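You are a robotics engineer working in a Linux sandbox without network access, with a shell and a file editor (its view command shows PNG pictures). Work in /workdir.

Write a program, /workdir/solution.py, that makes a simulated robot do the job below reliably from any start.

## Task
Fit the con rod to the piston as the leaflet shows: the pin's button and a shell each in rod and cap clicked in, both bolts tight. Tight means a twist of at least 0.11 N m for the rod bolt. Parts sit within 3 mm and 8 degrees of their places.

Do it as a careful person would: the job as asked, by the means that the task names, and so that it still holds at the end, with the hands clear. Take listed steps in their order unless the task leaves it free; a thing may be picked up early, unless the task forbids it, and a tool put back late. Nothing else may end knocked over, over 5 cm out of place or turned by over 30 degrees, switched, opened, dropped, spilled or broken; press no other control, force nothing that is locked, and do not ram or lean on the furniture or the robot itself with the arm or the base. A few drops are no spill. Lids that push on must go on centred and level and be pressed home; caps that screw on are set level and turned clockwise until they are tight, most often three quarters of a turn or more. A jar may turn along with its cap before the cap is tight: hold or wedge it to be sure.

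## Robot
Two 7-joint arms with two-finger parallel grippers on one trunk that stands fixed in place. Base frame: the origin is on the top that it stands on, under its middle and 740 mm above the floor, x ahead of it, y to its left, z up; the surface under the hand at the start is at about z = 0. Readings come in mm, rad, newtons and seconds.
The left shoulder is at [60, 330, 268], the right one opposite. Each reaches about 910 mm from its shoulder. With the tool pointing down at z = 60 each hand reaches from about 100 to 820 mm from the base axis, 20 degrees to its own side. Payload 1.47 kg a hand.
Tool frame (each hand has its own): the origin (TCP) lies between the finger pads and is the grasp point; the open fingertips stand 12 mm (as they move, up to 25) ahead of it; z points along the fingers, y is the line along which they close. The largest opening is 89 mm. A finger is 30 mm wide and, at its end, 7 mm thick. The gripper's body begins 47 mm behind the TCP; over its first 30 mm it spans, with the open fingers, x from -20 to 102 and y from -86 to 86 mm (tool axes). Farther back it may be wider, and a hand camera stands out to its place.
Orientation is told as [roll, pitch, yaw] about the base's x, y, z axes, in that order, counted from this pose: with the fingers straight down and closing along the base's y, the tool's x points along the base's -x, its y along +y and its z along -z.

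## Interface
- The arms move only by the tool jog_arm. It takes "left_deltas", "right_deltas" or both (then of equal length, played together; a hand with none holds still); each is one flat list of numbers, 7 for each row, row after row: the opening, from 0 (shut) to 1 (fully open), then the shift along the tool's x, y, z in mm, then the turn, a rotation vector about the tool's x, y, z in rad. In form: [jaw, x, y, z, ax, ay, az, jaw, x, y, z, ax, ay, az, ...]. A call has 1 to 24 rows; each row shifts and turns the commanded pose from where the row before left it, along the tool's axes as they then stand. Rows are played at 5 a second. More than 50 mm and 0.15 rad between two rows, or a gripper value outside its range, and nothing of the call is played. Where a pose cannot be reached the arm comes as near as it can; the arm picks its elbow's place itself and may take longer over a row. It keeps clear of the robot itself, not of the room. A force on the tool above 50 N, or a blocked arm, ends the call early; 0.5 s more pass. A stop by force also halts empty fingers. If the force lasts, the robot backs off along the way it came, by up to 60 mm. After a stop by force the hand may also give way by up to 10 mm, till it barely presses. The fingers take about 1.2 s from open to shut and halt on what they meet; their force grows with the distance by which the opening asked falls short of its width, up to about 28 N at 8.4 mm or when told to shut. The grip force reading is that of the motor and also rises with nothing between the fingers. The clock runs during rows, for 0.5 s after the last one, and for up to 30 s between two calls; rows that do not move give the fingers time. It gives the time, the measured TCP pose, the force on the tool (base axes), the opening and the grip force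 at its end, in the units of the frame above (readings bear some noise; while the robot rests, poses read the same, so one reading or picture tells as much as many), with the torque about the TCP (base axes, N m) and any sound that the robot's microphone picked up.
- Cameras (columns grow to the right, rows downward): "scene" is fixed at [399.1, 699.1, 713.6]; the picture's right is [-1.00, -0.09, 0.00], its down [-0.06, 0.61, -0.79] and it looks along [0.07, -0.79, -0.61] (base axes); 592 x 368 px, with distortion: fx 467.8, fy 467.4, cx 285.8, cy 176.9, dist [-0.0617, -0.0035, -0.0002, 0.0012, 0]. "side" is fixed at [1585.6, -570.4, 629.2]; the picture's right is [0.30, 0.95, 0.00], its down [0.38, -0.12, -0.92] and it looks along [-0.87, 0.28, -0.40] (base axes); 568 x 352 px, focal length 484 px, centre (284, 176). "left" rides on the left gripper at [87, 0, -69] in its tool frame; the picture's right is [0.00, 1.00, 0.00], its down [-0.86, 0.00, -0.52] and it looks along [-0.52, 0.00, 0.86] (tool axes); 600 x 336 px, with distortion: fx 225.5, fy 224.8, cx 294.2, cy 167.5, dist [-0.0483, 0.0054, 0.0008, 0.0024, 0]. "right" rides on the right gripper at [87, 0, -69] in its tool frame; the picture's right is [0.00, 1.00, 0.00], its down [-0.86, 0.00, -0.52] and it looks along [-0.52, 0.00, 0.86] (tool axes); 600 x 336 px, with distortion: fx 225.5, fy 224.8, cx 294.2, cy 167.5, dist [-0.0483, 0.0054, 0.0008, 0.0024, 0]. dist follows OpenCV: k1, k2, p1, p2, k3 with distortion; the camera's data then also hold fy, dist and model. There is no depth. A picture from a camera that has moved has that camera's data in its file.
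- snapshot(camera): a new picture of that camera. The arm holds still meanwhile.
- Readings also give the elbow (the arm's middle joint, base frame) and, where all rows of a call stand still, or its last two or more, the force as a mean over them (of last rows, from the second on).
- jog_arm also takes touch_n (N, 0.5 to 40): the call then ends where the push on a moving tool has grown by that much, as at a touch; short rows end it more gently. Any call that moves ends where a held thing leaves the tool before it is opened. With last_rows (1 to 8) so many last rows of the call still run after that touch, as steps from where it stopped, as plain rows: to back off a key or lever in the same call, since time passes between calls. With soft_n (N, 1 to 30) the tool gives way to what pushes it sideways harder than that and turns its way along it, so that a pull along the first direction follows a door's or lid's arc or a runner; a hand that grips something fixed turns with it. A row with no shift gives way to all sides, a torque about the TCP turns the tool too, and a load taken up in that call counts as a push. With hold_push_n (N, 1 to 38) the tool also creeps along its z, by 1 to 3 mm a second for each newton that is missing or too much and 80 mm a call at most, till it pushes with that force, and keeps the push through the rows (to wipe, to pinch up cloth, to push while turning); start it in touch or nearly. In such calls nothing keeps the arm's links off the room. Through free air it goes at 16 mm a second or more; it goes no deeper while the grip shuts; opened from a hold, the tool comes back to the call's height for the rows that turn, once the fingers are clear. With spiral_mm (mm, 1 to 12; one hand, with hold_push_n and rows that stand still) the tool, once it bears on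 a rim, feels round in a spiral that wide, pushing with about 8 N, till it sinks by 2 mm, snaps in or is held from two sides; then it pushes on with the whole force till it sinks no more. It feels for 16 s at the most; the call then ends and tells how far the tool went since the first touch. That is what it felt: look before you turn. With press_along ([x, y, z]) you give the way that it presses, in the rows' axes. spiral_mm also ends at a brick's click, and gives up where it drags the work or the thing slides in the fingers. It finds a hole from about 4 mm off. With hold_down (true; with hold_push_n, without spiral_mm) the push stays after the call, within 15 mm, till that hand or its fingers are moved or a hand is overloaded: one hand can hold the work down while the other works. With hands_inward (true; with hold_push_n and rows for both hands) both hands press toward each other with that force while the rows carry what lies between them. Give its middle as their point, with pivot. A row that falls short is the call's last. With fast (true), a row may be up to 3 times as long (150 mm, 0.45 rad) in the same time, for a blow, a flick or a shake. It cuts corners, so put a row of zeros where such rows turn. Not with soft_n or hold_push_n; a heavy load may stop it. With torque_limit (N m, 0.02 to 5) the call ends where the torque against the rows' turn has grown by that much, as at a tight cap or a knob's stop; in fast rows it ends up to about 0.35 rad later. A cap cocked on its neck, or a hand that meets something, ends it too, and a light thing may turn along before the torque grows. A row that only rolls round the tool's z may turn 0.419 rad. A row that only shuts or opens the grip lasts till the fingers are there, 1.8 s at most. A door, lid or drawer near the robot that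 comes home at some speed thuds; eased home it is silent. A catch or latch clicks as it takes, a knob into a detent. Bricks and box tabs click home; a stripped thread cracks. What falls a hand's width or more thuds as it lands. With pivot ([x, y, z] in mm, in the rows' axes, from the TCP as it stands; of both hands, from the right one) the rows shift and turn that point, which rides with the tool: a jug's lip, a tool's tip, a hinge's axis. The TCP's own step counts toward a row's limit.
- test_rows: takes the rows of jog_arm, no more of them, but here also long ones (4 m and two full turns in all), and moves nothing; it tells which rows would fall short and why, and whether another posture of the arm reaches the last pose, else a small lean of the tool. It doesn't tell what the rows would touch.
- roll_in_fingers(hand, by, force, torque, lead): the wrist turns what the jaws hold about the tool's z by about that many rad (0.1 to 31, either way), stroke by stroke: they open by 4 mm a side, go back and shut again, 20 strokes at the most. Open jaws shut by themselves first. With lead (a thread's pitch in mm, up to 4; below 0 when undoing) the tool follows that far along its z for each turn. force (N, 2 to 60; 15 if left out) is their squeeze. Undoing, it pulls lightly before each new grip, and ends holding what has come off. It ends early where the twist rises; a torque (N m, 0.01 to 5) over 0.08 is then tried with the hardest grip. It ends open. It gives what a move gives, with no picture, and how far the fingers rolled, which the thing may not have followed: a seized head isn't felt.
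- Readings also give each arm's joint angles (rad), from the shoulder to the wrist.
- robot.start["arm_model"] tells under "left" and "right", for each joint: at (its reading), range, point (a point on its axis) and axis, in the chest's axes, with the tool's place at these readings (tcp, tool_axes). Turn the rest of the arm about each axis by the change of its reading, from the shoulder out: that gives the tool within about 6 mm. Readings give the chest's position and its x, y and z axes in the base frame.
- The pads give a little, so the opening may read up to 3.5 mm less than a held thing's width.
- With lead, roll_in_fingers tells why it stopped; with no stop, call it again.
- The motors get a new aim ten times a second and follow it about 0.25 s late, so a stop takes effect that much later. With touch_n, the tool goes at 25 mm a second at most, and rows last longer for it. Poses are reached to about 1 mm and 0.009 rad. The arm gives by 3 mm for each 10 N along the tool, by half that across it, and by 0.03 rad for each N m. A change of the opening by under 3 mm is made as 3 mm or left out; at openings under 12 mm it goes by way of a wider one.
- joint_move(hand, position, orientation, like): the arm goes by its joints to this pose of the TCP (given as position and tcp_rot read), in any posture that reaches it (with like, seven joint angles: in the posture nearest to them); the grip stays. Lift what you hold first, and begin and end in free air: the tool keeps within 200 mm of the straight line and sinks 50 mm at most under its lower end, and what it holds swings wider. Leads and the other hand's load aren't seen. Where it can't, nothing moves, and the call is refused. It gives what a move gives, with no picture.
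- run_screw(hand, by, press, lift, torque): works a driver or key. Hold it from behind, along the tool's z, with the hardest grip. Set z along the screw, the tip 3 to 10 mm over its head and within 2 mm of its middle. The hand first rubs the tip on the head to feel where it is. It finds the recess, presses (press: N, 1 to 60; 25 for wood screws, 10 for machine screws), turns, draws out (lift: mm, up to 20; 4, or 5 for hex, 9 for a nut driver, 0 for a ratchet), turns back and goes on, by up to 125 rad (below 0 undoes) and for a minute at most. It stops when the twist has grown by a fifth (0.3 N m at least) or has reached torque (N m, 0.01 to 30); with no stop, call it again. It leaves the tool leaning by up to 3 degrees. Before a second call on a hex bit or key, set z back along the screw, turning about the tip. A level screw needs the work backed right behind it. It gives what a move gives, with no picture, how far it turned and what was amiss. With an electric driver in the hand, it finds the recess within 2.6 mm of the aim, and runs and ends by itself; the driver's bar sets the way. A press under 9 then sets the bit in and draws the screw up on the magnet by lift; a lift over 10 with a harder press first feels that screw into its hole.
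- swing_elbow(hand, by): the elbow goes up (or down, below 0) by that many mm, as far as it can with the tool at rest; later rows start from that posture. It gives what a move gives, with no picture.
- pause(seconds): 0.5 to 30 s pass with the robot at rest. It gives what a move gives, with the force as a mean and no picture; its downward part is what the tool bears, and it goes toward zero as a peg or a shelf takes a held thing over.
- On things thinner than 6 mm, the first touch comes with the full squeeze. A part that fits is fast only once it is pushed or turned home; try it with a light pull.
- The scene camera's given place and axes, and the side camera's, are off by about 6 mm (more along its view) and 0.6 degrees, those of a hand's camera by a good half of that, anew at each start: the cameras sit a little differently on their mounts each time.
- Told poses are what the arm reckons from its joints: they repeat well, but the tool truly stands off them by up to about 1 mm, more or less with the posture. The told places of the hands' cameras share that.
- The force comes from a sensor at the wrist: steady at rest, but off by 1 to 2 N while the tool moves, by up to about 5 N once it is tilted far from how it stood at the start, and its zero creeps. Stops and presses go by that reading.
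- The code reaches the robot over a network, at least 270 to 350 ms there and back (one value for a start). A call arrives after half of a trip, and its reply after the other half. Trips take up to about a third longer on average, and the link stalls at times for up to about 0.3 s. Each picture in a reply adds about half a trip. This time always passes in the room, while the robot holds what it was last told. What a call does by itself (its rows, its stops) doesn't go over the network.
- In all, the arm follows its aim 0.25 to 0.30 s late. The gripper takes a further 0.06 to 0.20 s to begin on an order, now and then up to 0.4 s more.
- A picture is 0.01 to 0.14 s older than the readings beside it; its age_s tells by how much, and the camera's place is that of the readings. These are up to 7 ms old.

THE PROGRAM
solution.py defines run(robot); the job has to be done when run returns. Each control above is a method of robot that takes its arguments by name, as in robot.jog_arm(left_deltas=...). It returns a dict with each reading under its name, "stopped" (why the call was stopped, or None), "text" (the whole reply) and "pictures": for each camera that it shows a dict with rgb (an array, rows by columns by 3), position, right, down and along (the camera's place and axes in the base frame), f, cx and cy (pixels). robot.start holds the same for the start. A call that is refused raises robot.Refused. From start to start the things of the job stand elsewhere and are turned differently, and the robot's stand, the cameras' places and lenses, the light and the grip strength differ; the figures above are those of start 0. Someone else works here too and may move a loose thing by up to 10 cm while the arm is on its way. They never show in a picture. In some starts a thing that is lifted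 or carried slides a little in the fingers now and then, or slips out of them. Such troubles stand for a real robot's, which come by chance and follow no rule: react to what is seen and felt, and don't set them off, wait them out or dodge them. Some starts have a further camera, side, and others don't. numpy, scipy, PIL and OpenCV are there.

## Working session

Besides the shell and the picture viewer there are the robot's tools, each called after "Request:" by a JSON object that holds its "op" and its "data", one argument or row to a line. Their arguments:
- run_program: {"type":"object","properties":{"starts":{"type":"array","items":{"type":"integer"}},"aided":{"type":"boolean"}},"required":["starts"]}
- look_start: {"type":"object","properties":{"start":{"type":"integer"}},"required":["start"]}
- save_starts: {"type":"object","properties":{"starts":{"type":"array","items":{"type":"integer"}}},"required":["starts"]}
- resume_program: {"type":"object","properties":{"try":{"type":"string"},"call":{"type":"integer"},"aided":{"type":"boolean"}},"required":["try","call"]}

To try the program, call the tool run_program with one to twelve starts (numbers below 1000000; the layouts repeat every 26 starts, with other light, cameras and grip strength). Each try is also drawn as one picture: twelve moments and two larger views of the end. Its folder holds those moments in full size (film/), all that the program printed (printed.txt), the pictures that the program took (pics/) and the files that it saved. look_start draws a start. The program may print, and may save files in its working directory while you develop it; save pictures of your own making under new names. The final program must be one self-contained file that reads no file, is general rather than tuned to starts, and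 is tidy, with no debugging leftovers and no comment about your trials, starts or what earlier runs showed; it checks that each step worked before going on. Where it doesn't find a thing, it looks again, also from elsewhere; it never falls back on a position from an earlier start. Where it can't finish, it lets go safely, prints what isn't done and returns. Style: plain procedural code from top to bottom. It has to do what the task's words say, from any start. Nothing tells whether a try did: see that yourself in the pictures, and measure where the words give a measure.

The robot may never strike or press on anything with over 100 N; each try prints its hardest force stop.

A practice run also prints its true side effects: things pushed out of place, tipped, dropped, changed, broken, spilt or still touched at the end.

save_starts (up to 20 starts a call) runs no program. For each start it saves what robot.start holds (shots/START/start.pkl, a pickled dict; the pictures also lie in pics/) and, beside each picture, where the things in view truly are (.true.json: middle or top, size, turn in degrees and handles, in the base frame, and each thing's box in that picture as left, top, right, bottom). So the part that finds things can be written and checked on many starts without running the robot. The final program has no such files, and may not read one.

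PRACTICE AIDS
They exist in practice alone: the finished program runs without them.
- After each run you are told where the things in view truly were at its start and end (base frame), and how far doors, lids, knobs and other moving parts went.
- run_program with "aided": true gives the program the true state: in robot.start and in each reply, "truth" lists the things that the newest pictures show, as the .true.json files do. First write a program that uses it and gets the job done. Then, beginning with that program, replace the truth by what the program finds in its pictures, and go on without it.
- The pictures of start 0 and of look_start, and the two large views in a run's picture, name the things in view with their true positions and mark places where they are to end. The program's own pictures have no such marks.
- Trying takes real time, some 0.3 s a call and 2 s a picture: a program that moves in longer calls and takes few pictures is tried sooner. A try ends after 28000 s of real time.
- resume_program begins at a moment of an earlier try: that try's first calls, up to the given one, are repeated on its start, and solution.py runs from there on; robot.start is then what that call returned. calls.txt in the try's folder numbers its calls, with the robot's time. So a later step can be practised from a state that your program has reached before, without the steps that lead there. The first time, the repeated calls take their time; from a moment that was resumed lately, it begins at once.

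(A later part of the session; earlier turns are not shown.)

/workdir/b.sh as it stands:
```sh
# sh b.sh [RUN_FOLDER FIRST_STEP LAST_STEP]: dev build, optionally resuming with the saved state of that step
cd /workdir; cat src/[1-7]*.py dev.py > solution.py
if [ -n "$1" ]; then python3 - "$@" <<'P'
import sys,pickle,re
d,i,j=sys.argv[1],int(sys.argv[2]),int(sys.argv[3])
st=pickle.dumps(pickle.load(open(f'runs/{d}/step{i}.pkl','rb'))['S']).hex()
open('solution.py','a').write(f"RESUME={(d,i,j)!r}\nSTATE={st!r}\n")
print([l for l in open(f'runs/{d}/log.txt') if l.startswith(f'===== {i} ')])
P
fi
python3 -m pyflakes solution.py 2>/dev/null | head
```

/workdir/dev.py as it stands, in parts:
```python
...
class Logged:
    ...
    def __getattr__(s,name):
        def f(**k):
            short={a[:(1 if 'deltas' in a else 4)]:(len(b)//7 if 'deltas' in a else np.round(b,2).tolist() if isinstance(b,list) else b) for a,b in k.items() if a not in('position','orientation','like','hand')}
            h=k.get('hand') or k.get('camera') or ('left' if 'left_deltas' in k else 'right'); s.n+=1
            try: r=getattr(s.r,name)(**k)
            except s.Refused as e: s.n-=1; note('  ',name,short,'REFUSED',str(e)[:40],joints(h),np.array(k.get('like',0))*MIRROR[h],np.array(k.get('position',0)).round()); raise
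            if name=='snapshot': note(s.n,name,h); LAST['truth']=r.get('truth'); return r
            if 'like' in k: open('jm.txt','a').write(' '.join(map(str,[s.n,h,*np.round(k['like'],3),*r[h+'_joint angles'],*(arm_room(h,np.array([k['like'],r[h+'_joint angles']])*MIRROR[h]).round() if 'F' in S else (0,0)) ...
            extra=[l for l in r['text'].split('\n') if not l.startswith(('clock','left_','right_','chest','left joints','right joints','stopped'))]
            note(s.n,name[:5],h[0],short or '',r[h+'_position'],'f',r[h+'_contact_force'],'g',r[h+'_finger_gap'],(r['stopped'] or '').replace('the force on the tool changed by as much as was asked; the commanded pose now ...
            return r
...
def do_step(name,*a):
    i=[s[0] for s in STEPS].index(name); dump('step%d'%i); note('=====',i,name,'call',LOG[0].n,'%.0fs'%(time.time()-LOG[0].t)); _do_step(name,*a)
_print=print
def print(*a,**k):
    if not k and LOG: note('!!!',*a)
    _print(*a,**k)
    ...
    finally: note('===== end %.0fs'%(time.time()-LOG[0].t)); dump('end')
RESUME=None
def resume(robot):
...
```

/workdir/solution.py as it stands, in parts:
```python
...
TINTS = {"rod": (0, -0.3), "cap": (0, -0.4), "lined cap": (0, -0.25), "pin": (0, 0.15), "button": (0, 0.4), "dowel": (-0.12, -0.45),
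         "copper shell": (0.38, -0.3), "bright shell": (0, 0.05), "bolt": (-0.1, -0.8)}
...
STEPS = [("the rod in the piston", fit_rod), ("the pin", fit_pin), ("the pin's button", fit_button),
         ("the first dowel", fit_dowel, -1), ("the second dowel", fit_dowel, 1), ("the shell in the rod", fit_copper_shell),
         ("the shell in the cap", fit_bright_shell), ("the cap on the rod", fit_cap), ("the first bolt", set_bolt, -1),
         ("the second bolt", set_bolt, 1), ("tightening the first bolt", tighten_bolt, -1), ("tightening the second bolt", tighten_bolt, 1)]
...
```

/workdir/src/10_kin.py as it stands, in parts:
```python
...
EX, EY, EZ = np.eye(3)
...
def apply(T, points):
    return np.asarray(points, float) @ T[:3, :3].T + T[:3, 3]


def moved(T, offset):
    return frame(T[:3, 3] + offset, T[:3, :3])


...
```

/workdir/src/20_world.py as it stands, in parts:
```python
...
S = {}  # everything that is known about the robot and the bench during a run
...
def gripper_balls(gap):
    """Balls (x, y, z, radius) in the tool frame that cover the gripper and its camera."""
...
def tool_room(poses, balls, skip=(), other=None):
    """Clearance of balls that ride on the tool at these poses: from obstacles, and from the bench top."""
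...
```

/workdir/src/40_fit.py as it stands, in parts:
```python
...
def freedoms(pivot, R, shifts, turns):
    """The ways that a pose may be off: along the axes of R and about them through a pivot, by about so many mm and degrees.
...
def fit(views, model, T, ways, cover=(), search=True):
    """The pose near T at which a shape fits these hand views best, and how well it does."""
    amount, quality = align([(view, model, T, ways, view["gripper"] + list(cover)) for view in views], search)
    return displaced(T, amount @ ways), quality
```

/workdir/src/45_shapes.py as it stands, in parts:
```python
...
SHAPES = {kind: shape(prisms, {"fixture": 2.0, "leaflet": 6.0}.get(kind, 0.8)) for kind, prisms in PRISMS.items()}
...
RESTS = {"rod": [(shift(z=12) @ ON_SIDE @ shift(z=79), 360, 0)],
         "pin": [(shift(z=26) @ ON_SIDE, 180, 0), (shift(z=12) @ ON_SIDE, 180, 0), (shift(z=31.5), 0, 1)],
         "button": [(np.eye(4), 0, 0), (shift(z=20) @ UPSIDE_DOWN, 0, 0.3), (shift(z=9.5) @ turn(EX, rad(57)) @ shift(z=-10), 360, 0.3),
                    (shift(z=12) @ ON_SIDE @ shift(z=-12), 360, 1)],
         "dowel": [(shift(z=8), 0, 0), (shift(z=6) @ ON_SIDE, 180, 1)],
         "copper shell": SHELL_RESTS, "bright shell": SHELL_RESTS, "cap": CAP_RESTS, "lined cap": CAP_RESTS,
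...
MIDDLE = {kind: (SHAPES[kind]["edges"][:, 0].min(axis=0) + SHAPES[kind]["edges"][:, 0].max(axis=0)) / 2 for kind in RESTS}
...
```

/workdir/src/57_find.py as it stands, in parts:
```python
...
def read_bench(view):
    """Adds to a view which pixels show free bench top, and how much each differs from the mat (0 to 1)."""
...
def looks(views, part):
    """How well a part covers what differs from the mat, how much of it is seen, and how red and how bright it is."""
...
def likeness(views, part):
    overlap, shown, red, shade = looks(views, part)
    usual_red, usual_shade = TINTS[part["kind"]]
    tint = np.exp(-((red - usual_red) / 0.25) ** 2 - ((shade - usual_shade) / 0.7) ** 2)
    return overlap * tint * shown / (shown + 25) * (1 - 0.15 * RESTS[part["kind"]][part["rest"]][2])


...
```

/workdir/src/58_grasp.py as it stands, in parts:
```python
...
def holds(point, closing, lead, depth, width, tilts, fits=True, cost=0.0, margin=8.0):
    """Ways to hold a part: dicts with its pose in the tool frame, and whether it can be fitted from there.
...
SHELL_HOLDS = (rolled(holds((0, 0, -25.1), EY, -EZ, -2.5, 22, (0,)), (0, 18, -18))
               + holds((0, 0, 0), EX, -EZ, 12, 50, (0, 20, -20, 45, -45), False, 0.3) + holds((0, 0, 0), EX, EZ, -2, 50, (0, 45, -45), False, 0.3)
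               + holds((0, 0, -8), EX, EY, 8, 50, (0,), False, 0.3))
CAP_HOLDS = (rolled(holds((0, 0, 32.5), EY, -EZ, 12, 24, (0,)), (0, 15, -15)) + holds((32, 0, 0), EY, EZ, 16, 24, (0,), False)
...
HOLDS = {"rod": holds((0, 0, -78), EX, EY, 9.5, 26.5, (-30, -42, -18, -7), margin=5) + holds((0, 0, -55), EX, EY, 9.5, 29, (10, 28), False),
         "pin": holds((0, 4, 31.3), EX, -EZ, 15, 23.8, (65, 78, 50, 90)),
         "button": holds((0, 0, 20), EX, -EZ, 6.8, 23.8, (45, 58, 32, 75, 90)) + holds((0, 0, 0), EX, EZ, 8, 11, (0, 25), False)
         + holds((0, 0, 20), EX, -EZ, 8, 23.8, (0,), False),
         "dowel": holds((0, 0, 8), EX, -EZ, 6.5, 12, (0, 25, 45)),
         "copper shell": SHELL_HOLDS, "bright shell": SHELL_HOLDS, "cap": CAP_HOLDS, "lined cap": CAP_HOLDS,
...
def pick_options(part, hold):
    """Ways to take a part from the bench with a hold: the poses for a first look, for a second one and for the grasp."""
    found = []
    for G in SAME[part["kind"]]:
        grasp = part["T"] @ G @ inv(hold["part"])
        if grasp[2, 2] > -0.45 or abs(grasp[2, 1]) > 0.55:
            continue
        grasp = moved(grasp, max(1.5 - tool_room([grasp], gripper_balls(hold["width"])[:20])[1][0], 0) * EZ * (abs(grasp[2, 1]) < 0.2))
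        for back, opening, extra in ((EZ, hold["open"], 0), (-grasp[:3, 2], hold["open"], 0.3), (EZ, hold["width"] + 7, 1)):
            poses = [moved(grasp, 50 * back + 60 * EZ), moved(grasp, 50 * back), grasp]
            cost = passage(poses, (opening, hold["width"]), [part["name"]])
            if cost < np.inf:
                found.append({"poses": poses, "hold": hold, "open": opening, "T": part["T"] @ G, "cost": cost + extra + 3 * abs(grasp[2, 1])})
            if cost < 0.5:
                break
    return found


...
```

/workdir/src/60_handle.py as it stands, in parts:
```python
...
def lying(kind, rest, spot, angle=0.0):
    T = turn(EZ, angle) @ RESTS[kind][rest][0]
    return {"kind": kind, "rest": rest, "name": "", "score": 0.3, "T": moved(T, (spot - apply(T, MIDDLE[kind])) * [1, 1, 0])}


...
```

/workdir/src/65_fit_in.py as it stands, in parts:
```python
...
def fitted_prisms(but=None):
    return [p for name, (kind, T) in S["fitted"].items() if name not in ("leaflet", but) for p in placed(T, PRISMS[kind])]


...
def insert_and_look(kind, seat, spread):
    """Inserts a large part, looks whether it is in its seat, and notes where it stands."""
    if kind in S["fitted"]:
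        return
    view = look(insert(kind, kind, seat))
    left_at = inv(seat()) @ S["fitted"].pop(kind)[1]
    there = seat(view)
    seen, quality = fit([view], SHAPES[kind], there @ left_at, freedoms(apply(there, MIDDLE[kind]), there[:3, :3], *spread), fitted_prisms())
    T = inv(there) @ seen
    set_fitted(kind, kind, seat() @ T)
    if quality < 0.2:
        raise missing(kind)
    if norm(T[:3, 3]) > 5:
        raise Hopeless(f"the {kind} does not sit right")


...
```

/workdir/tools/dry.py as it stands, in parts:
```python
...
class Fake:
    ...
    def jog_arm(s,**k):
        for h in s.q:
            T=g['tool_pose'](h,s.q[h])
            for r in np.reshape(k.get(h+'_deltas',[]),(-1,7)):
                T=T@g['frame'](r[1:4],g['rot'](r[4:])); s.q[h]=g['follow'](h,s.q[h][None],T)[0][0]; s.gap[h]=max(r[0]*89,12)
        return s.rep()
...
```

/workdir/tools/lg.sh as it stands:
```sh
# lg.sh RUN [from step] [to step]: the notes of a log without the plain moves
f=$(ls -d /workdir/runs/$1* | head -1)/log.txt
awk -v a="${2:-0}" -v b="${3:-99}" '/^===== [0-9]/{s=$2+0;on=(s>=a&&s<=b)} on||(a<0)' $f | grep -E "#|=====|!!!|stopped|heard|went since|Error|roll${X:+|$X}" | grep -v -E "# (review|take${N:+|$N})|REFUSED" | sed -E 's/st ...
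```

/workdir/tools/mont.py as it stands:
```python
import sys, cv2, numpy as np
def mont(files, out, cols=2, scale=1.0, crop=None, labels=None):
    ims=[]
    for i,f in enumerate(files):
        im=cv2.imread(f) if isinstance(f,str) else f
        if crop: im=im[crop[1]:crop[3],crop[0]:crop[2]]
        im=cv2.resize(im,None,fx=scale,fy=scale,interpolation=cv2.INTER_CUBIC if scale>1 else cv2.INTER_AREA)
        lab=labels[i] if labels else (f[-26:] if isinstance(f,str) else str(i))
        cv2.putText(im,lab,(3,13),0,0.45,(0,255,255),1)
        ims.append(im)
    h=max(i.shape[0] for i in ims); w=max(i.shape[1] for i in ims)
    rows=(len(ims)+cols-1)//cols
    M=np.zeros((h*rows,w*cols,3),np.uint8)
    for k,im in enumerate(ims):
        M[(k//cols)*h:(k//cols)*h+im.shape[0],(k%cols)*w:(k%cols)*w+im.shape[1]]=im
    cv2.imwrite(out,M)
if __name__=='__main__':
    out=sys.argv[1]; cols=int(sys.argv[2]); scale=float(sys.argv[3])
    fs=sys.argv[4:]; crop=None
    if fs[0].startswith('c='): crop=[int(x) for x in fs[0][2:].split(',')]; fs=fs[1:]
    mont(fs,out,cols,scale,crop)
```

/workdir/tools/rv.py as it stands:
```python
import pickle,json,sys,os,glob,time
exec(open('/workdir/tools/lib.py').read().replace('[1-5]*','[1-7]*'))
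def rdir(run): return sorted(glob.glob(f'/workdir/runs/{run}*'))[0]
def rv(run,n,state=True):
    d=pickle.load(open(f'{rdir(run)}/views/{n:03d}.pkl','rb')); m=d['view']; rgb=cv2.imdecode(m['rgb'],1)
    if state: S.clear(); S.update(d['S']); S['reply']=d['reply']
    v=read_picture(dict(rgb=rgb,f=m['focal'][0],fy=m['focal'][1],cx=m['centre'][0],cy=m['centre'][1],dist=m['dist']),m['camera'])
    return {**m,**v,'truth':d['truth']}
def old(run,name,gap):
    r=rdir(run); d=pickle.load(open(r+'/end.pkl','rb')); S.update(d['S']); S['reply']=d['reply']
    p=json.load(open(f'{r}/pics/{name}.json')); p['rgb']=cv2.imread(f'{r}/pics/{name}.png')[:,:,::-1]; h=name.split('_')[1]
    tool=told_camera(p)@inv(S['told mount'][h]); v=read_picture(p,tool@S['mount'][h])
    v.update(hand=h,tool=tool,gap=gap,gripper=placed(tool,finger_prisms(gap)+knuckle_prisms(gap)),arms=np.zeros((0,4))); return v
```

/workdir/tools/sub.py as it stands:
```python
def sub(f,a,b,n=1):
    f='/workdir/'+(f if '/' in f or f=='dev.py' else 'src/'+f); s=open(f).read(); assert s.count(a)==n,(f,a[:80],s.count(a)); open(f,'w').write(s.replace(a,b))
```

Request:
{"op": "run_program", "data": {
  "starts": [5,7,8,10,12,14],
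  "aided": true
}}

```text
start 5: the program ran to its end; ended at 1401 s after 578 calls; force stops 0; side effects: none; picture: runs/031_start5/film.png
truly, at the start (base frame, mm): con rod middle [642.0, -225.0, 12.0], turned 45.0 degrees; gudgeon pin middle [312.0, 0.0, 26.0], turned 135.0 degrees; rod cap middle [345.0, -321.0, 17.0], turned 172.0 degrees; ring dowel middle [370.0, -31.0, 8.0], turned 153.0 degrees; ring dowel middle [203.0, 47.0, 8.0], turned 76.0 degrees; pin button middle [272.0, -98.0, 10.0], turned 55.0 degrees; copper bearing shell middle [391.0, -408.0, 13.0], turned 142.0 degrees; bright bearing shell middle [514.0, -89.0, 13.0], turned 100.0 degrees; rod bolt middle [205.0, 130.0, 6.0], turned 89.0 degrees; rod bolt middle [201.0, -157.0, 6.0], turned -97.0 degrees; slipper piston middle [382.0, -184.0, 45.0], turned 135.0 degrees; leaflet middle [398.0, -631.0, 133.0], turned 129.0 degrees
truly, at the end (base frame, mm): con rod middle [382.0, -184.0, 115.0], turned -46.0 degrees; gudgeon pin middle [382.0, -184.0, 53.0], turned 135.0 degrees; rod cap middle [382.0, -184.0, 211.0], turned -46.0 degrees; pin button middle [404.0, -161.0, 54.0], turned 135.0 degrees; copper bearing shell middle [382.0, -184.0, 181.0], turned 134.0 degrees; bright bearing shell middle [382.0, -184.0, 207.0], turned 134.0 degrees; rod bolt middle [358.0, -159.0, 211.0], turned 123.0 degrees; rod bolt middle [406.0, -208.0, 211.0], turned 134.0 degrees; leaflet middle [398.0, -631.0, 133.0], turned 129.0 degrees
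the shell in the rod: the copper shell has left the fingers; trying again
the second bolt: the bolt has left the fingers; trying again
the second bolt: the bolt has left the fingers; trying again
The rod is fitted to the piston.

start 7: the program ran to its end; ended at 843 s after 430 calls; force stops 0; side effects: none; picture: runs/031_start7/film.png
truly, at the start (base frame, mm): con rod middle [726.0, -318.0, 12.0], turned 41.0 degrees; gudgeon pin middle [382.0, -71.0, 26.0], turned 135.0 degrees; rod cap middle [550.0, -409.0, 17.0], turned 70.0 degrees; ring dowel middle [262.0, -200.0, 8.0], turned 0.0 degrees; ring dowel middle [448.0, -29.0, 8.0], turned -77.0 degrees; pin button middle [349.0, -311.0, 10.0], turned 3.0 degrees; copper bearing shell middle [772.0, -511.0, 13.0], turned -52.0 degrees; bright bearing shell middle [363.0, -436.0, 13.0], turned 3.0 degrees; rod bolt middle [270.0, 103.0, 6.0], turned 36.0 degrees; rod bolt middle [188.0, 8.0, 6.0], turned -122.0 degrees; slipper piston middle [453.0, -255.0, 45.0], turned 135.0 degrees; leaflet middle [363.0, -703.0, 133.0], turned 127.0 degrees
truly, at the end (base frame, mm): con rod middle [452.0, -255.0, 115.0], turned 135.0 degrees; gudgeon pin middle [452.0, -255.0, 53.0], turned 135.0 degrees; rod cap middle [550.0, -409.0, 17.0], turned 70.0 degrees; ring dowel middle [477.0, -279.0, 196.0], turned 16.0 degrees; ring dowel middle [456.0, -17.0, 6.0], turned -30.0 degrees; pin button middle [475.0, -232.0, 54.0], turned 136.0 degrees; copper bearing shell middle [772.0, -511.0, 13.0], turned -52.0 degrees; bright bearing shell middle [363.0, -436.0, 13.0], turned 3.0 degrees; rod bolt middle [270.0, 103.0, 6.0], turned 36.0 degrees; rod bolt middle [188.0, 8.0, 6.0], turned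 -122.0 degrees; leaflet middle [363.0, -703.0, 133.0], turned 127.0 degrees
the first dowel: the dowel has left the fingers; trying again
the first dowel: the dowel is not where it was; trying again
the second dowel: the fingers did not get hold of the dowel; trying again
the second dowel: the fingers did not get hold of the dowel; trying again
the second dowel: the part is not where it was; trying again
the second dowel: the fingers did not get hold of the dowel; trying again
the second dowel: the fingers did not get hold of the dowel; trying again
the second dowel: the part is not where it was; trying again
the second dowel: the part is not where it was; trying again
the second dowel: the fingers did not get hold of the dowel; trying again
the second dowel: the fingers did not get hold of the dowel; trying again
the second dowel: the part is not where it was; trying again
the second dowel: the fingers did not get hold of the dowel; trying again
the second dowel: the part is not where it was; trying again
Stopped: it failed too often. Not done: the second dowel, the shell in the rod, the shell in the cap, the cap on the rod, the first bolt, the second bolt, tightening the first bolt, tightening the second bolt

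start 8: the program ran to its end; ended at 1185 s after 455 calls; force stops 0; side effects: none; picture: runs/031_start8/film.png
truly, at the start (base frame, mm): con rod middle [625.0, -278.0, 12.0], turned 75.0 degrees; gudgeon pin middle [312.0, 0.0, 26.0], turned 135.0 degrees; rod cap middle [533.0, -128.0, 17.0], turned -148.0 degrees; ring dowel middle [220.0, 27.0, 8.0], turned 87.0 degrees; ring dowel middle [214.0, -203.0, 8.0], turned 64.0 degrees; pin button middle [367.0, -37.0, 10.0], turned 159.0 degrees; copper bearing shell middle [544.0, -530.0, 13.0], turned 41.0 degrees; bright bearing shell middle [559.0, -379.0, 13.0], turned 9.0 degrees; rod bolt middle [462.0, -30.0, 6.0], turned -54.0 degrees; leaflet middle [357.0, -619.0, 133.0], turned 132.0 degrees; slipper piston middle [382.0, -184.0, 45.0], turned 135.0 degrees
truly, at the end (base frame, mm): con rod middle [382.0, -183.0, 115.0], turned -44.0 degrees; gudgeon pin middle [382.0, -183.0, 54.0], turned 134.0 degrees; rod cap middle [382.0, -183.0, 211.0], turned 136.0 degrees; ring dowel middle [406.0, -207.0, 196.0], turned 102.0 degrees; ring dowel middle [358.0, -160.0, 196.0], turned 51.0 degrees; pin button middle [405.0, -161.0, 54.0], turned -46.0 degrees; copper bearing shell middle [382.0, -183.0, 181.0], turned 135.0 degrees; bright bearing shell middle [382.0, -183.0, 207.0], turned -44.0 degrees; rod bolt middle [406.0, -207.0, 211.0], turned 65.0 degrees; rod bolt middle [357.0, -160.0, 211.0], turned 107.0 degrees; leaflet middle [357.0, -619.0, 133.0], turned 132.0 degrees
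The rod is fitted to the piston.

start 10: the program ran to its end; ended at 1244 s after 518 calls; force stops 0; side effects: none; picture: runs/031_start10/film.png
truly, at the start (base frame, mm): con rod middle [588.0, -272.0, 12.0], turned 69.0 degrees; gudgeon pin middle [312.0, 0.0, 26.0], turned 135.0 degrees; rod cap middle [442.0, -406.0, 17.0], turned -119.0 degrees; ring dowel middle [108.0, 139.0, 8.0], turned 130.0 degrees; ring dowel middle [181.0, -323.0, 8.0], turned 47.0 degrees; pin button middle [427.0, 33.0, 10.0], turned 113.0 degrees; copper bearing shell middle [301.0, -297.0, 13.0], turned -151.0 degrees; bright bearing shell middle [515.0, -458.0, 13.0], turned -71.0 degrees; rod bolt middle [228.0, 89.0, 6.0], turned 86.0 degrees; rod bolt middle [455.0, -102.0, 6.0], turned 19.0 degrees; leaflet middle [283.0, -608.0, 133.0], turned 142.0 degrees; slipper piston middle [382.0, -184.0, 45.0], turned 135.0 degrees
truly, at the end (base frame, mm): con rod middle [382.0, -183.0, 115.0], turned -45.0 degrees; gudgeon pin middle [382.0, -184.0, 53.0], turned 134.0 degrees; rod cap middle [382.0, -184.0, 211.0], turned -45.0 degrees; pin button middle [405.0, -161.0, 54.0], turned 135.0 degrees; copper bearing shell middle [382.0, -183.0, 181.0], turned -45.0 degrees; bright bearing shell middle [382.0, -184.0, 207.0], turned -44.0 degrees; rod bolt middle [406.0, -207.0, 211.0], turned 47.0 degrees; rod bolt middle [358.0, -159.0, 211.0], turned 128.0 degrees; leaflet middle [283.0, -608.0, 133.0], turned 142.0 degrees
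the second dowel: the fingers did not get hold of the dowel; trying again
The rod is fitted to the piston.

start 12: the program ran to its end; ended at 1196 s after 456 calls; force stops 0; side effects: none; picture: runs/031_start12/film.png
truly, at the start (base frame, mm): con rod middle [673.0, -265.0, 12.0], turned 42.0 degrees; gudgeon pin middle [382.0, -71.0, 26.0], turned 135.0 degrees; rod cap middle [738.0, -453.0, 17.0], turned 67.0 degrees; ring dowel middle [428.0, -115.0, 8.0], turned 132.0 degrees; ring dowel middle [374.0, 39.0, 8.0], turned -174.0 degrees; pin button middle [167.0, 45.0, 10.0], turned 126.0 degrees; copper bearing shell middle [565.0, -618.0, 13.0], turned 154.0 degrees; bright bearing shell middle [469.0, -442.0, 13.0], turned -161.0 degrees; rod bolt middle [274.0, -243.0, 6.0], turned 140.0 degrees; rod bolt middle [558.0, -72.0, 6.0], turned 64.0 degrees; leaflet middle [333.0, -659.0, 133.0], turned 142.0 degrees; slipper piston middle [453.0, -255.0, 45.0], turned 135.0 degrees
truly, at the end (base frame, mm): con rod middle [452.0, -254.0, 115.0], turned 134.0 degrees; gudgeon pin middle [453.0, -254.0, 53.0], turned 136.0 degrees; rod cap middle [452.0, -254.0, 211.0], turned 134.0 degrees; ring dowel middle [428.0, -230.0, 196.0], turned 56.0 degrees; ring dowel middle [476.0, -279.0, 196.0], turned -174.0 degrees; pin button middle [475.0, -231.0, 54.0], turned -44.0 degrees; copper bearing shell middle [452.0, -254.0, 181.0], turned 135.0 degrees; bright bearing shell middle [452.0, -254.0, 207.0], turned -46.0 degrees; rod bolt middle [428.0, -230.0, 211.0], turned 101.0 degrees; rod bolt middle [476.0, -279.0, 211.0], turned 64.0 degrees; leaflet middle [333.0, -659.0, 133.0], turned 142.0 degrees
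The rod is fitted to the piston.

start 14: the program ran to its end; ended at 180 s after 82 calls; force stops 0; side effects: none; picture: runs/031_start14/film.png
truly, at the start (base frame, mm): con rod middle [645.0, -352.0, 12.0], turned 54.0 degrees; gudgeon pin middle [382.0, -71.0, 26.0], turned 135.0 degrees; rod cap middle [752.0, -419.0, 17.0], turned -147.0 degrees; ring dowel middle [519.0, -47.0, 8.0], turned 47.0 degrees; ring dowel middle [141.0, -181.0, 8.0], turned -85.0 degrees; pin button middle [284.0, 8.0, 10.0], turned 40.0 degrees; copper bearing shell middle [676.0, -623.0, 13.0], turned 91.0 degrees; bright bearing shell middle [626.0, -190.0, 13.0], turned -17.0 degrees; rod bolt middle [331.0, 59.0, 6.0], turned 83.0 degrees; rod bolt middle [291.0, -329.0, 6.0], turned 159.0 degrees; leaflet middle [344.0, -608.0, 133.0], turned 140.0 degrees; slipper piston middle [453.0, -255.0, 45.0], turned 135.0 degrees
truly, at the end (base frame, mm): con rod middle [453.0, -254.0, 115.0], turned 135.0 degrees; gudgeon pin middle [382.0, -71.0, 26.0], turned 135.0 degrees; rod cap middle [752.0, -419.0, 17.0], turned -147.0 degrees; ring dowel middle [519.0, -47.0, 8.0], turned 47.0 degrees; ring dowel middle [141.0, -181.0, 8.0], turned -85.0 degrees; pin button middle [284.0, 8.0, 10.0], turned 40.0 degrees; copper bearing shell middle [676.0, -623.0, 13.0], turned 91.0 degrees; bright bearing shell middle [626.0, -190.0, 13.0], turned -17.0 degrees; rod bolt middle [331.0, 59.0, 6.0], turned 83.0 degrees; rod bolt middle [291.0, -329.0, 6.0], turned 159.0 degrees; leaflet middle [344.0, -608.0, 133.0], turned 140.0 degrees
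Stopped: the rod does not sit right. Not done: the rod in the piston, the pin, the pin's button, the first dowel, the second dowel, the shell in the rod, the shell in the cap, the cap on the rod, the first bolt, the second bolt, tightening the first bolt, tightening the second bolt
```

```bash
cd /workdir && W=170 X="touc" sh tools/lg.sh 031_start14 0 0; W=170 X="touc|g 0.0" sh tools/lg.sh 031_start7 4 4 | head -40; echo; W=170 X="touc|g 0.0" sh tools/lg.sh 031_start10 4 4 | head -8; ls runs/031_start14/dbg | tail -3
```

```text
===== 0 the rod in the piston call 49 118s
 # identify rod 0 0.2 [ 644 -351 12.] [-0 0 0.1] TRUE [ 0.7 -0.7 0.1] tilt 90/90 [0.35 0.35 0.09 0.1 ] 
 # identify rod 0 0.22 [ 644 -351 12.] [0 0 0.1] TRUE [ 0.7 -0.7 0 ] tilt 90/90 [0.39 0.41 0.1 0.1 ] 
59 r r: 13 touc: 5 [644.2 -351.9 30.9] f [0.0 -0.3 -0.2] g 36.7 
 # examine rod [-0.4 0.1 -0.4 0.1 0.1 -0 ] TRUE [-0 -0.6 -0.1] tilt 90/90 [0.4 0.42 0.42 0.42] 
 # fetch right 2.4 [ 0.61 0.62 -0.5 ] 25s
68 r r: 5 touc: 12 [375.2 -331.6 159.6] f [-0.7 0.4 -3.5] g 26.5 
 # examine rod [-0.1 0 -0.1 0 -0.5 -0 ] TRUE [-0.2 -0.2 0.4] tilt 0/1 [0.34 0.34 0.34 0.34] 
 # refresh [0.66 0.47 0.39] [0.4 0.4] 
71 r r: 12 touc: 6 [439.4 -267.4 160.1] f [-0.9 0.3 -3.7] g 26.5 
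74 r r: 17 touc: 6 [440.5 -267.8 122.0] f [-2.0 -0.9 -2.8] g 26.5 row 16 touch 
 # insert rod [0 0 7.] 43s
 # refresh [0.35 0.3 0.29] [0.39 0.39] 
!!! Stopped: the rod does not sit right Not done: the rod in the piston the pin the pins button the first dowel the second dowel the shell in the rod the shell in the cap
===== end 166s
===== 4 the second dowel call 203 304s
204 joint r [414.4 -355.0 215.2] f [0.6 0.1 0.7] g 0.0 dq 0.14
205 joint r [394.5 -408.5 217.0] f [0.0 0.4 0.3] g 0.0 dq 0.05
 # identify dowel 1 0.2 [455 -18 6.] [ 0.1 0.1 -0 ] TRUE [0.6 0.6 0.1] tilt 90/90 [0.41 0.42 0.62 0.66] 
 # identify dowel 1 0.15 [456 -18 6.] [ 0.2 -0.1 -0.1] TRUE [0.4 0.7 0.1] tilt 90/90 [0.29 0.33 0.63 0.67] 
236 l l: 13 touc: 5 [469.6 7.2 29.4] f [0.0 0.1 0.0] g 28.1 
237 l l: 2 [469.7 7.1 29.5] f [0.0 0.2 0.0] g 0.0 
!!! the second dowel: the fingers did not get hold of the dowel; trying again
 # identify dowel 1 0.19 [456 -18 6.] [ 0 0 -0.] TRUE [0.4 0.9 0.1] tilt 90/90 [0.22 0.23 0.57 0.62] 
 # identify dowel 1 0.16 [456 -18 6.] [ 0.2 0 -0.1] TRUE [0.3 0.8 0.1] tilt 90/90 [0.37 0.37 0.64 0.65] 
249 l l: 13 touc: 5 [469.9 7.0 29.0] f [0.1 0.4 0.0] g 28.1 
250 l l: 2 [469.9 7.0 29.1] f [0.0 0.3 0.0] g 0.0 
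!!! the second dowel: the fingers did not get hold of the dowel; trying again
!!! the second dowel: the part is not where it was; trying again
 # identify dowel 1 0.19 [456 -18 6.] [-0 -0 -0.] TRUE [0.3 0.8 0.2] tilt 90/88 [0.38 0.37 0.56 0.66] 
 # identify dowel 1 0.16 [456 -18 6.] [ 0.3 -0 -0 ] TRUE [-0 0.9 0.2] tilt 90/88 [0.25 0.3 0.58 0.64] 
278 l l: 13 touc: 5 [470.5 7.0 28.6] f [-0.4 0.5 0.6] g 28.1 
279 l l: 2 [470.4 7.0 28.5] f [-0.1 0.3 -0.1] g 0.0 
!!! the second dowel: the fingers did not get hold of the dowel; trying again
 # identify dowel 1 0.2 [456 -18 6.] [-0.1 -0.2 -0 ] TRUE [0.2 0.8 0.1] tilt 90/90 [0.47 0.52 0.54 0.63] 
 # identify dowel 1 0.18 [456 -17 6.] [-0 0.3 -0 ] TRUE [0.3 0.5 0.1] tilt 90/90 [0.33 0.32 0.66 0.72] 
297 l l: 13 touc: 5 [470.7 7.2 29.5] f [0.3 0.0 -0.1] g 28.3 
298 l l: 2 [470.6 7.4 29.3] f [0.3 0.0 0.0] g 0.0 
!!! the second dowel: the fingers did not get hold of the dowel; trying again
 # identify dowel 1 0.17 [456 -18 6.] [ 0 0.1 -0 ] TRUE [0.5 0.9 0.1] tilt 90/90 [0.31 0.26 0.5 0.57] 
!!! the second dowel: the part is not where it was; trying again
!!! the second dowel: the part is not where it was; trying again
 # identify dowel 1 0.19 [456 -18 6.] [ 0 0.1 -0 ] TRUE [0.4 0.6 0.3] tilt 90/89 [0.31 0.29 0.46 0.51] 
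 # identify dowel 1 0.16 [456 -18 5.] [ 0.2 -0.2 -0.3] TRUE [0.2 0.8 0.7] tilt 90/88 [0.32 0.34 0.57 0.59] 
343 l l: 13 touc: 5 [470.3 6.3 28.8] f [0.1 0.0 0.2] g 28.1 
344 l l: 2 [470.0 6.3 28.7] f [0.0 0.0 0.0] g 0.0 
!!! the second dowel: the fingers did not get hold of the dowel; trying again
 # identify dowel 1 0.33 [457 -17 6.] [-0 -0.1 -0 ] TRUE [-0.6 0.2 0.1] tilt 90/88 [0.3 0.32 0.51 0.57] 
 # identify dowel 1 0.36 [457 -17 6.] [-0 -0.1 -0 ] TRUE [-0.6 0.3 0.2] tilt 90/88 [0.34 0.35 0.62 0.64] 
366 l l: 13 touc: 5 [469.7 8.1 29.1] f [0.3 0.0 0.3] g 28.1 
367 l l: 2 [469.7 8.3 29.1] f [0.1 0.2 -0.1] g 0.0 
!!! the second dowel: the fingers did not get hold of the dowel; trying again
!!! the second dowel: the part is not where it was; trying again
 # identify dowel 1 0.2 [456 -17 6.] [-0 -0 -0.] TRUE [-0 0.3 0 ] tilt 90/90 [0.54 0.61 0.52 0.62] 
 # identify dowel 1 0.12 [455 -17 6.] [-0.8 0.7 -0 ] TRUE [ 0.8 -0.4 0 ] tilt 90/90 [0.32 0.36 0.48 0.51] 

===== 4 the second dowel call 195 286s
196 joint r [357.7 -406.4 393.2] f [0.1 -0.2 1.4] g 0.0 dq 0.04
197 joint r [189.3 -554.8 437.4] f [-0.2 0.5 1.2] g 0.0 dq 0.05
 # identify dowel 0 0.51 [108 139 8.] [-0 0 -0.1] TRUE [ 0.5 -0.5 0.2] tilt 0/0 [0.81 0.85] 
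 # identify dowel 0 0.47 [108 140 8.] [0.2 0 0.6] TRUE [ 0.3 -0.5 -0.4] tilt 0/3 [0.69 0.75] 
205 l l: 13 touc: 5 [107.0 139.9 39.0] f [-1.9 0.9 -0.5] g 27.9 
206 l l: 2 [107.0 139.9 39.1] f [-1.8 1.1 -0.4] g 0.0 
!!! the second dowel: the fingers did not get hold of the dowel; trying again
069_examine.png
069_refresh.png
077_refresh.png
```

```bash
cd /workdir && awk '/^===== 4/{on=1} /^===== 5/{on=0} on' runs/031_start10/log.txt | grep -v review | sed -n 4,32p | cut -c1-140; grep -h -B2 "g 1[12]\.[0-9] *$" runs/031_start*/log.txt | grep touc | cut -c1-100 | head -12; python3 tools/mont.py v/a.png 6 1.5 runs/031_start7/dbg/23[0-9]_identify.png runs/031_start7/dbg/24[0-9]_identify.png runs/031_start7/dbg/36*_identify.png
```

```text
198 joint l [287.0 317.2 335.4] f [-0.9 0.9 -0.4] g 88.4  dq 0.02
199 joint l [105.3 142.8 147.5] f [-2.1 1.1 0.1] g 88.4  dq 0.03
200 jog_a l l: 2 [105.6 142.8 147.6] f [-2.0 1.1 -0.1] g 27.9  
201 snapshot left
  # identify dowel 0 0.51 [108. 139.  8.] [-0.  0. -0.1] TRUE [ 0.5 -0.5 0.2] tilt 0/0 [0.81 0.85] 
202 jog_a l l: 4 [106.7 142.1 88.2] f [-1.9 1.2 0.0] g 27.9  
203 snapshot left
  # identify dowel 0 0.47 [108. 140.  8.] [0.2 0. 0.6] TRUE [ 0.3 -0.5 -0.4] tilt 0/3 [0.69 0.75] 
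204 jog_a l l: 1 [106.7 139.8 87.7] f [-2.0 1.0 -0.2] g 27.9  
205 jog_a l l: 13 touc: 5 [107.0 139.9 39.0] f [-1.9 0.9 -0.5] g 27.9  
206 jog_a l l: 2 [107.0 139.9 39.1] f [-1.8 1.1 -0.4] g 0.0  
207 jog_a l l: 2 [107.0 140.0 39.0] f [-2.1 1.1 -0.3] g 27.9  
208 jog_a l l: 6 [107.1 139.9 148.8] f [-2.0 1.1 -0.1] g 27.9  
!!! the second dowel: the fingers did not get hold of the dowel; trying again
209 joint l [155.4 129.9 174.2] f [-2.1 1.0 -0.7] g 27.9  dq 0.02
210 joint l [215.8 139.7 195.9] f [-2.0 0.9 -0.2] g 27.9  dq 0.01
211 jog_a l l: 2 [215.6 139.7 195.9] f [-1.9 0.9 -0.3] g 88.8  
212 snapshot left
213 joint l [312.3 138.3 183.9] f [-0.9 0.7 -0.4] g 88.8  dq 0.03
214 joint l [385.7 97.8 215.1] f [0.1 1.3 0.4] g 88.8  dq 0.03
215 joint l [405.4 26.1 266.2] f [0.2 0.2 0.8] g 88.8  dq 0.04
216 joint l [359.2 -48.6 306.3] f [1.2 0.5 1.2] g 88.8  dq 0.05
217 joint l [262.6 -89.7 315.0] f [0.7 0.1 0.8] g 88.8  dq 0.06
218 joint l [153.3 -73.9 291.2] f [0.5 0.3 0.8] g 88.8  dq 0.05
219 joint l [69.9 1.5 251.3] f [-0.8 0.4 0.2] g 88.8  dq 0.06
220 joint l [41.0 116.0 223.1] f [-1.1 0.6 -0.7] g 88.8  dq 0.08
221 joint l [37.3 125.8 147.3] f [-2.0 1.2 -0.9] g 88.8  dq 0.13
222 jog_a l l: 2 [37.5 125.7 147.5] f [-1.5 1.0 -0.5] g 27.9  
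223 snapshot left
170 jog_a r r: 13 touc: 5 [188.9 -327.0 36.3] f [0.5 0.4 1.0] g 27.9  
177 jog_a r r: 5 touc: 12 [403.6 -214.5 244.0] f [0.4 0.4 0.9] g 11.1  
227 jog_a l l: 13 touc: 5 [36.2 124.5 37.7] f [-1.5 0.6 -0.5] g 27.9  
235 jog_a l l: 5 touc: 12 [357.7 -161.6 245.6] f [0.2 0.4 0.2] g 12.0  
158 jog_a r r: 13 touc: 5 [374.4 39.4 33.9] f [0.4 -0.2 -0.8] g 27.9  
163 jog_a r r: 5 touc: 12 [476.2 -279.3 241.9] f [0.6 -0.4 -0.5] g 11.5  
185 jog_a r r: 13 touc: 5 [428.8 -114.7 33.8] f [0.6 -0.4 -0.5] g 27.9  
191 jog_a r r: 5 touc: 12 [428.0 -231.1 241.7] f [0.1 -0.1 -0.2] g 12.0  
164 jog_a r r: 13 touc: 5 [202.3 47.3 34.2] f [0.2 0.3 0.3] g 28.0  
170 jog_a r r: 5 touc: 12 [405.0 -206.9 241.2] f [0.1 0.3 0.0] g 12.0  
194 jog_a r r: 13 touc: 5 [370.4 -30.7 34.8] f [0.0 0.3 0.3] g 28.0  
200 jog_a r r: 5 touc: 12 [357.6 -160.1 243.4] f [-0.1 0.2 0.4] g 11.6  
```

View /workdir/v/a.png

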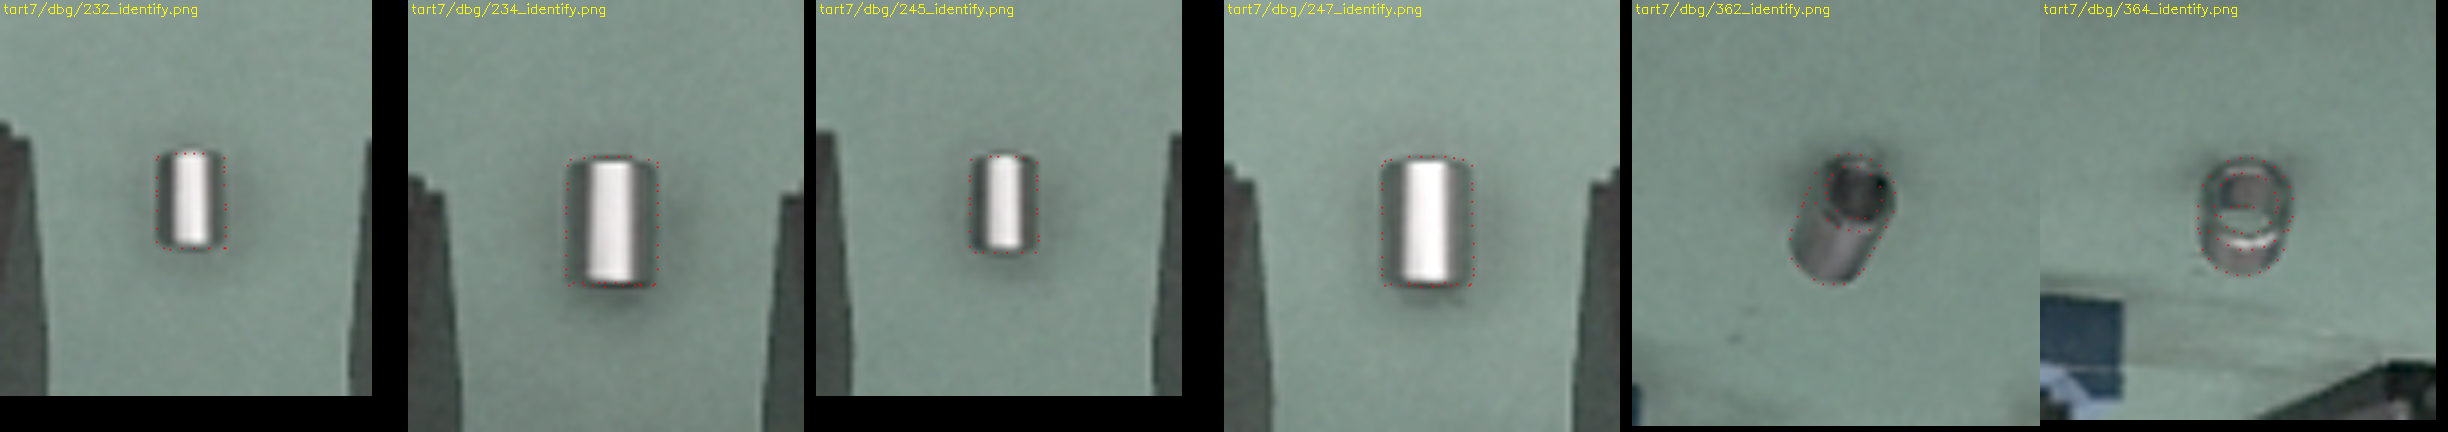

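```bash
cd /workdir && python3 - <<'P'
exec(open('tools/sub.py').read())
sub('src/58_grasp.py','''holds((0, 0, 0), EX, -EZ, 12, 50, (0, 20, -20, 45, -45), False, 0.3) + holds((0, 0, 0), EX, EZ, -2, 50, (0, 45, -45), False, 0.3)
               + holds((0, 0, -8), EX, EY, 8, 50, (0,), False, 0.3))''','''holds((0, 0, 0), EX, -EZ, 12, 50, (0, 20), False, 0.3) + holds((0, -12, 0), EX, -EZ, 20, 50, (45,), False, 0.5)
               + holds((0, -5, 0), EX, EZ, -1.5, 50, (-60,), False, 0.5))''')
sub('src/58_grasp.py','''"dowel": holds((0, 0, 8), EX, -EZ, 6.5, 12, (0, 25, 45)),''','''"dowel": holds((0, 0, 8), EX, -EZ, 6.5, 12, (0,)) + holds((0, -4, 8), EX, -EZ, 8.3, 12, (22,), cost=0.7)
         + holds((0, 0, 14), EX, -EY, 4.5, 12, (0,), cost=1),''')
sub('src/58_grasp.py','''        if grasp[2, 2] > -0.45 or abs(grasp[2, 1]) > 0.55:
            continue
        grasp = moved(grasp, max(1.5 - tool_room([grasp], gripper_balls(hold["width"])[:20])[1][0], 0) * EZ * (abs(grasp[2, 1]) < 0.2))
''','''        too_low = max(1.5 - tool_room([grasp], gripper_balls(hold["width"])[:20])[1][0], 0)
        if grasp[2, 2] > -0.45 or abs(grasp[2, 1]) > 0.55 or too_low > 3:
            continue
        grasp = moved(grasp, too_low * EZ)
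''')
sub('src/65_fit_in.py','''    seen, quality = fit([view], SHAPES[kind], there @ left_at, freedoms(apply(there, MIDDLE[kind]), there[:3, :3], *spread), fitted_prisms())
''','''    ways = freedoms(apply(there, MIDDLE[kind]), there[:3, :3], *spread)
    seen, quality = max((fit([view], SHAPES[kind], T, ways, fitted_prisms()) for T in (there, there @ left_at)), key=lambda found: found[1])
''')
P
cat > tools/t30.py <<'P'
exec(open('tools/rv.py').read())
v=rv('031_start7',234)
p=[p for p in S['loose'] if p['kind']=='dowel'][0]
print(looks([read_bench(v)],p))
for kind in HOLDS:
    if kind in('bright shell','cap'): continue
    print(kind,[n for n,h in enumerate(HOLDS[kind]) if h['fits']])
    for rest in range(len(RESTS[kind])):
        o={n:pick_options(lying(kind,rest,apply(S['F'],(0,-3000,0))),h) for n,h in enumerate(HOLDS[kind])}
        print('   rest',rest,{n:round(min(x['cost'] for x in o[n]),1) for n in o if o[n]})
P
python3 tools/t30.py
```

```text
(np.float64(0.7595721253729374), np.float64(318.1800998934509), np.float64(-0.03599971469481023), np.float64(0.23033621687321576))
rod [0, 1, 2, 3, 4, 5, 6, 7]
   rest 0 {0: np.float64(0.0), 1: np.float64(0.0), 2: np.float64(0.0), 3: np.float64(0.5), 4: np.float64(0.0), 5: np.float64(0.0), 6: np.float64(0.0), 7: np.float64(0.0), 8: np.float64(0.0), 9: np.float64(0.0), 10: np.float64(0.0), 11: np.float64(0.0)}
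pin [0, 1, 2, 3, 4, 5, 6, 7]
   rest 0 {0: np.float64(0.0), 1: np.float64(0.0), 2: np.float64(0.0), 3: np.float64(0.0), 4: np.float64(0.0), 5: np.float64(0.1), 6: np.float64(0.0), 7: np.float64(0.0)}
   rest 1 {2: np.float64(0.0), 3: np.float64(0.0), 6: np.float64(0.0), 7: np.float64(0.0)}
   rest 2 {4: np.float64(0.0), 5: np.float64(0.0)}
button [0, 1, 2, 3, 4, 5, 6, 7, 8, 9]
   rest 0 {0: np.float64(0.2), 1: np.float64(0.0), 3: np.float64(0.0), 4: np.float64(0.0), 5: np.float64(0.0), 14: np.float64(0.0), 15: np.float64(0.0)}
   rest 1 {10: np.float64(0.0), 11: np.float64(0.0), 12: np.float64(0.0), 13: np.float64(0.0)}
   rest 2 {0: np.float64(0.0), 1: np.float64(0.0), 2: np.float64(0.0), 3: np.float64(0.0), 4: np.float64(0.0), 5: np.float64(0.0), 6: np.float64(0.0), 7: np.float64(0.0), 8: np.float64(0.0), 9: np.float64(0.0), 14: np.float64(0.0), 15: np.float64(0.0)}
   rest 3 {6: np.float64(0.0), 7: np.float64(0.0), 8: np.float64(0.0), 9: np.float64(0.0)}
dowel [0, 1, 2, 3, 4, 5]
   rest 0 {0: np.float64(0.0), 1: np.float64(0.0), 2: np.float64(0.0), 3: np.float64(0.0)}
   rest 1 {4: np.float64(0.0), 5: np.float64(0.0)}
copper shell [0, 1, 2, 3, 4, 5]
   rest 0 {0: np.float64(0.0), 1: np.float64(0.0), 2: np.float64(0.0), 3: np.float64(0.0), 4: np.float64(0.0), 5: np.float64(0.0), 6: np.float64(0.0), 7: np.float64(0.0), 8: np.float64(0.0), 9: np.float64(0.0), 10: np.float64(1.5), 11: np.float64(0.0)}
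   rest 1 {10: np.float64(0.0), 12: np.float64(0.0), 13: np.float64(0.0)}
   rest 2 {12: np.float64(0.0)}
lined cap [0, 1, 2, 3, 4, 5]
   rest 0 {6: np.float64(0.0), 7: np.float64(0.0), 8: np.float64(0.0), 9: np.float64(0.0), 10: np.float64(0.0), 11: np.float64(0.0), 12: np.float64(0.1), 13: np.float64(0.0), 14: np.float64(0.0), 15: np.float64(0.1)}
   rest 1 {16: np.float64(0.0), 17: np.float64(0.0), 18: np.float64(0.0), 19: np.float64(0.0), 20: np.float64(0.0), 21: np.float64(0.0)}
   rest 2 {0: np.float64(0.0), 1: np.float64(0.0), 2: np.float64(0.0), 3: np.float64(0.0), 4: np.float64(0.0), 5: np.float64(0.0)}
bolt [0, 1, 2, 3, 4, 5, 6, 7]
   rest 0 {0: np.float64(0.0), 1: np.float64(0.0), 2: np.float64(0.0), 3: np.float64(0.0), 4: np.float64(0.9), 5: np.float64(0.0), 6: np.float64(0.0), 7: np.float64(0.0), 8: np.float64(0.0), 9: np.float64(0.0), 10: np.float64(0.0), 11: np.float64(0.1)}
```

```bash
cd /workdir && python3 - <<'P'
exec(open('tools/sub.py').read())
sub('src/58_grasp.py','or too_low > 3:','or too_low > min(hold["width"] / 4, 6):')
sub('src/57_find.py','''    usual_red, usual_shade = TINTS[part["kind"]]
    tint = np.exp(-((red - usual_red) / 0.25) ** 2 - ((shade - usual_shade) / 0.7) ** 2)
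    return overlap * tint * shown / (shown + 25) * (1 - 0.15 * RESTS[part["kind"]][part["rest"]][2])''','''    (usual_red, usual_shade), rarity = TINTS[part["kind"]], RESTS[part["kind"]][part["rest"]][2]
    tint = np.exp(-((red - usual_red) / 0.25) ** 2 - ((shade - usual_shade) / 0.7 / (1 + rarity)) ** 2)
    return overlap * tint * shown / (shown + 25) * (1 - 0.15 * rarity)''')
sub('dev.py',"""            if name=='snapshot':""","""            if STRESS and name in('joint_move','jog_arm') and h in S.get('held',{}) and len(S['held'])==1 and LAST.get('drop') and not r['stopped'] and S['jaw'][h]==0 and r[h+'_position'][2]>90 and np.random.uniform()<STRESS:
                LAST['drop']=False; s.r.jog_arm(**{h+'_deltas':[min(1,(S['held'][h]['width']+25)/89),0,0,0,0,0,0]*2}); r=s.r.jog_arm(**{h+'_deltas':[0.]*14}); s.n+=2; r['stopped']='TEST DROP'
            if name=='snapshot':""")
sub('dev.py',"i=[s[0] for s in STEPS].index(name);","i=[s[0] for s in STEPS].index(name); LAST['drop']=True;")
sub('dev.py',"RESUME=None","RESUME=None; STRESS=0")
sub('dev.py',"g',r[h+'_finger_gap'],","g',r[h+'_finger_gap'],")
sub('dev.py',"'right joints','stopped'))]","'right joints','stopped','hardest press','stops so far'))]")
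P
sh b.sh; echo "STRESS=0.22" >> solution.py
```

```text
(no output)
```

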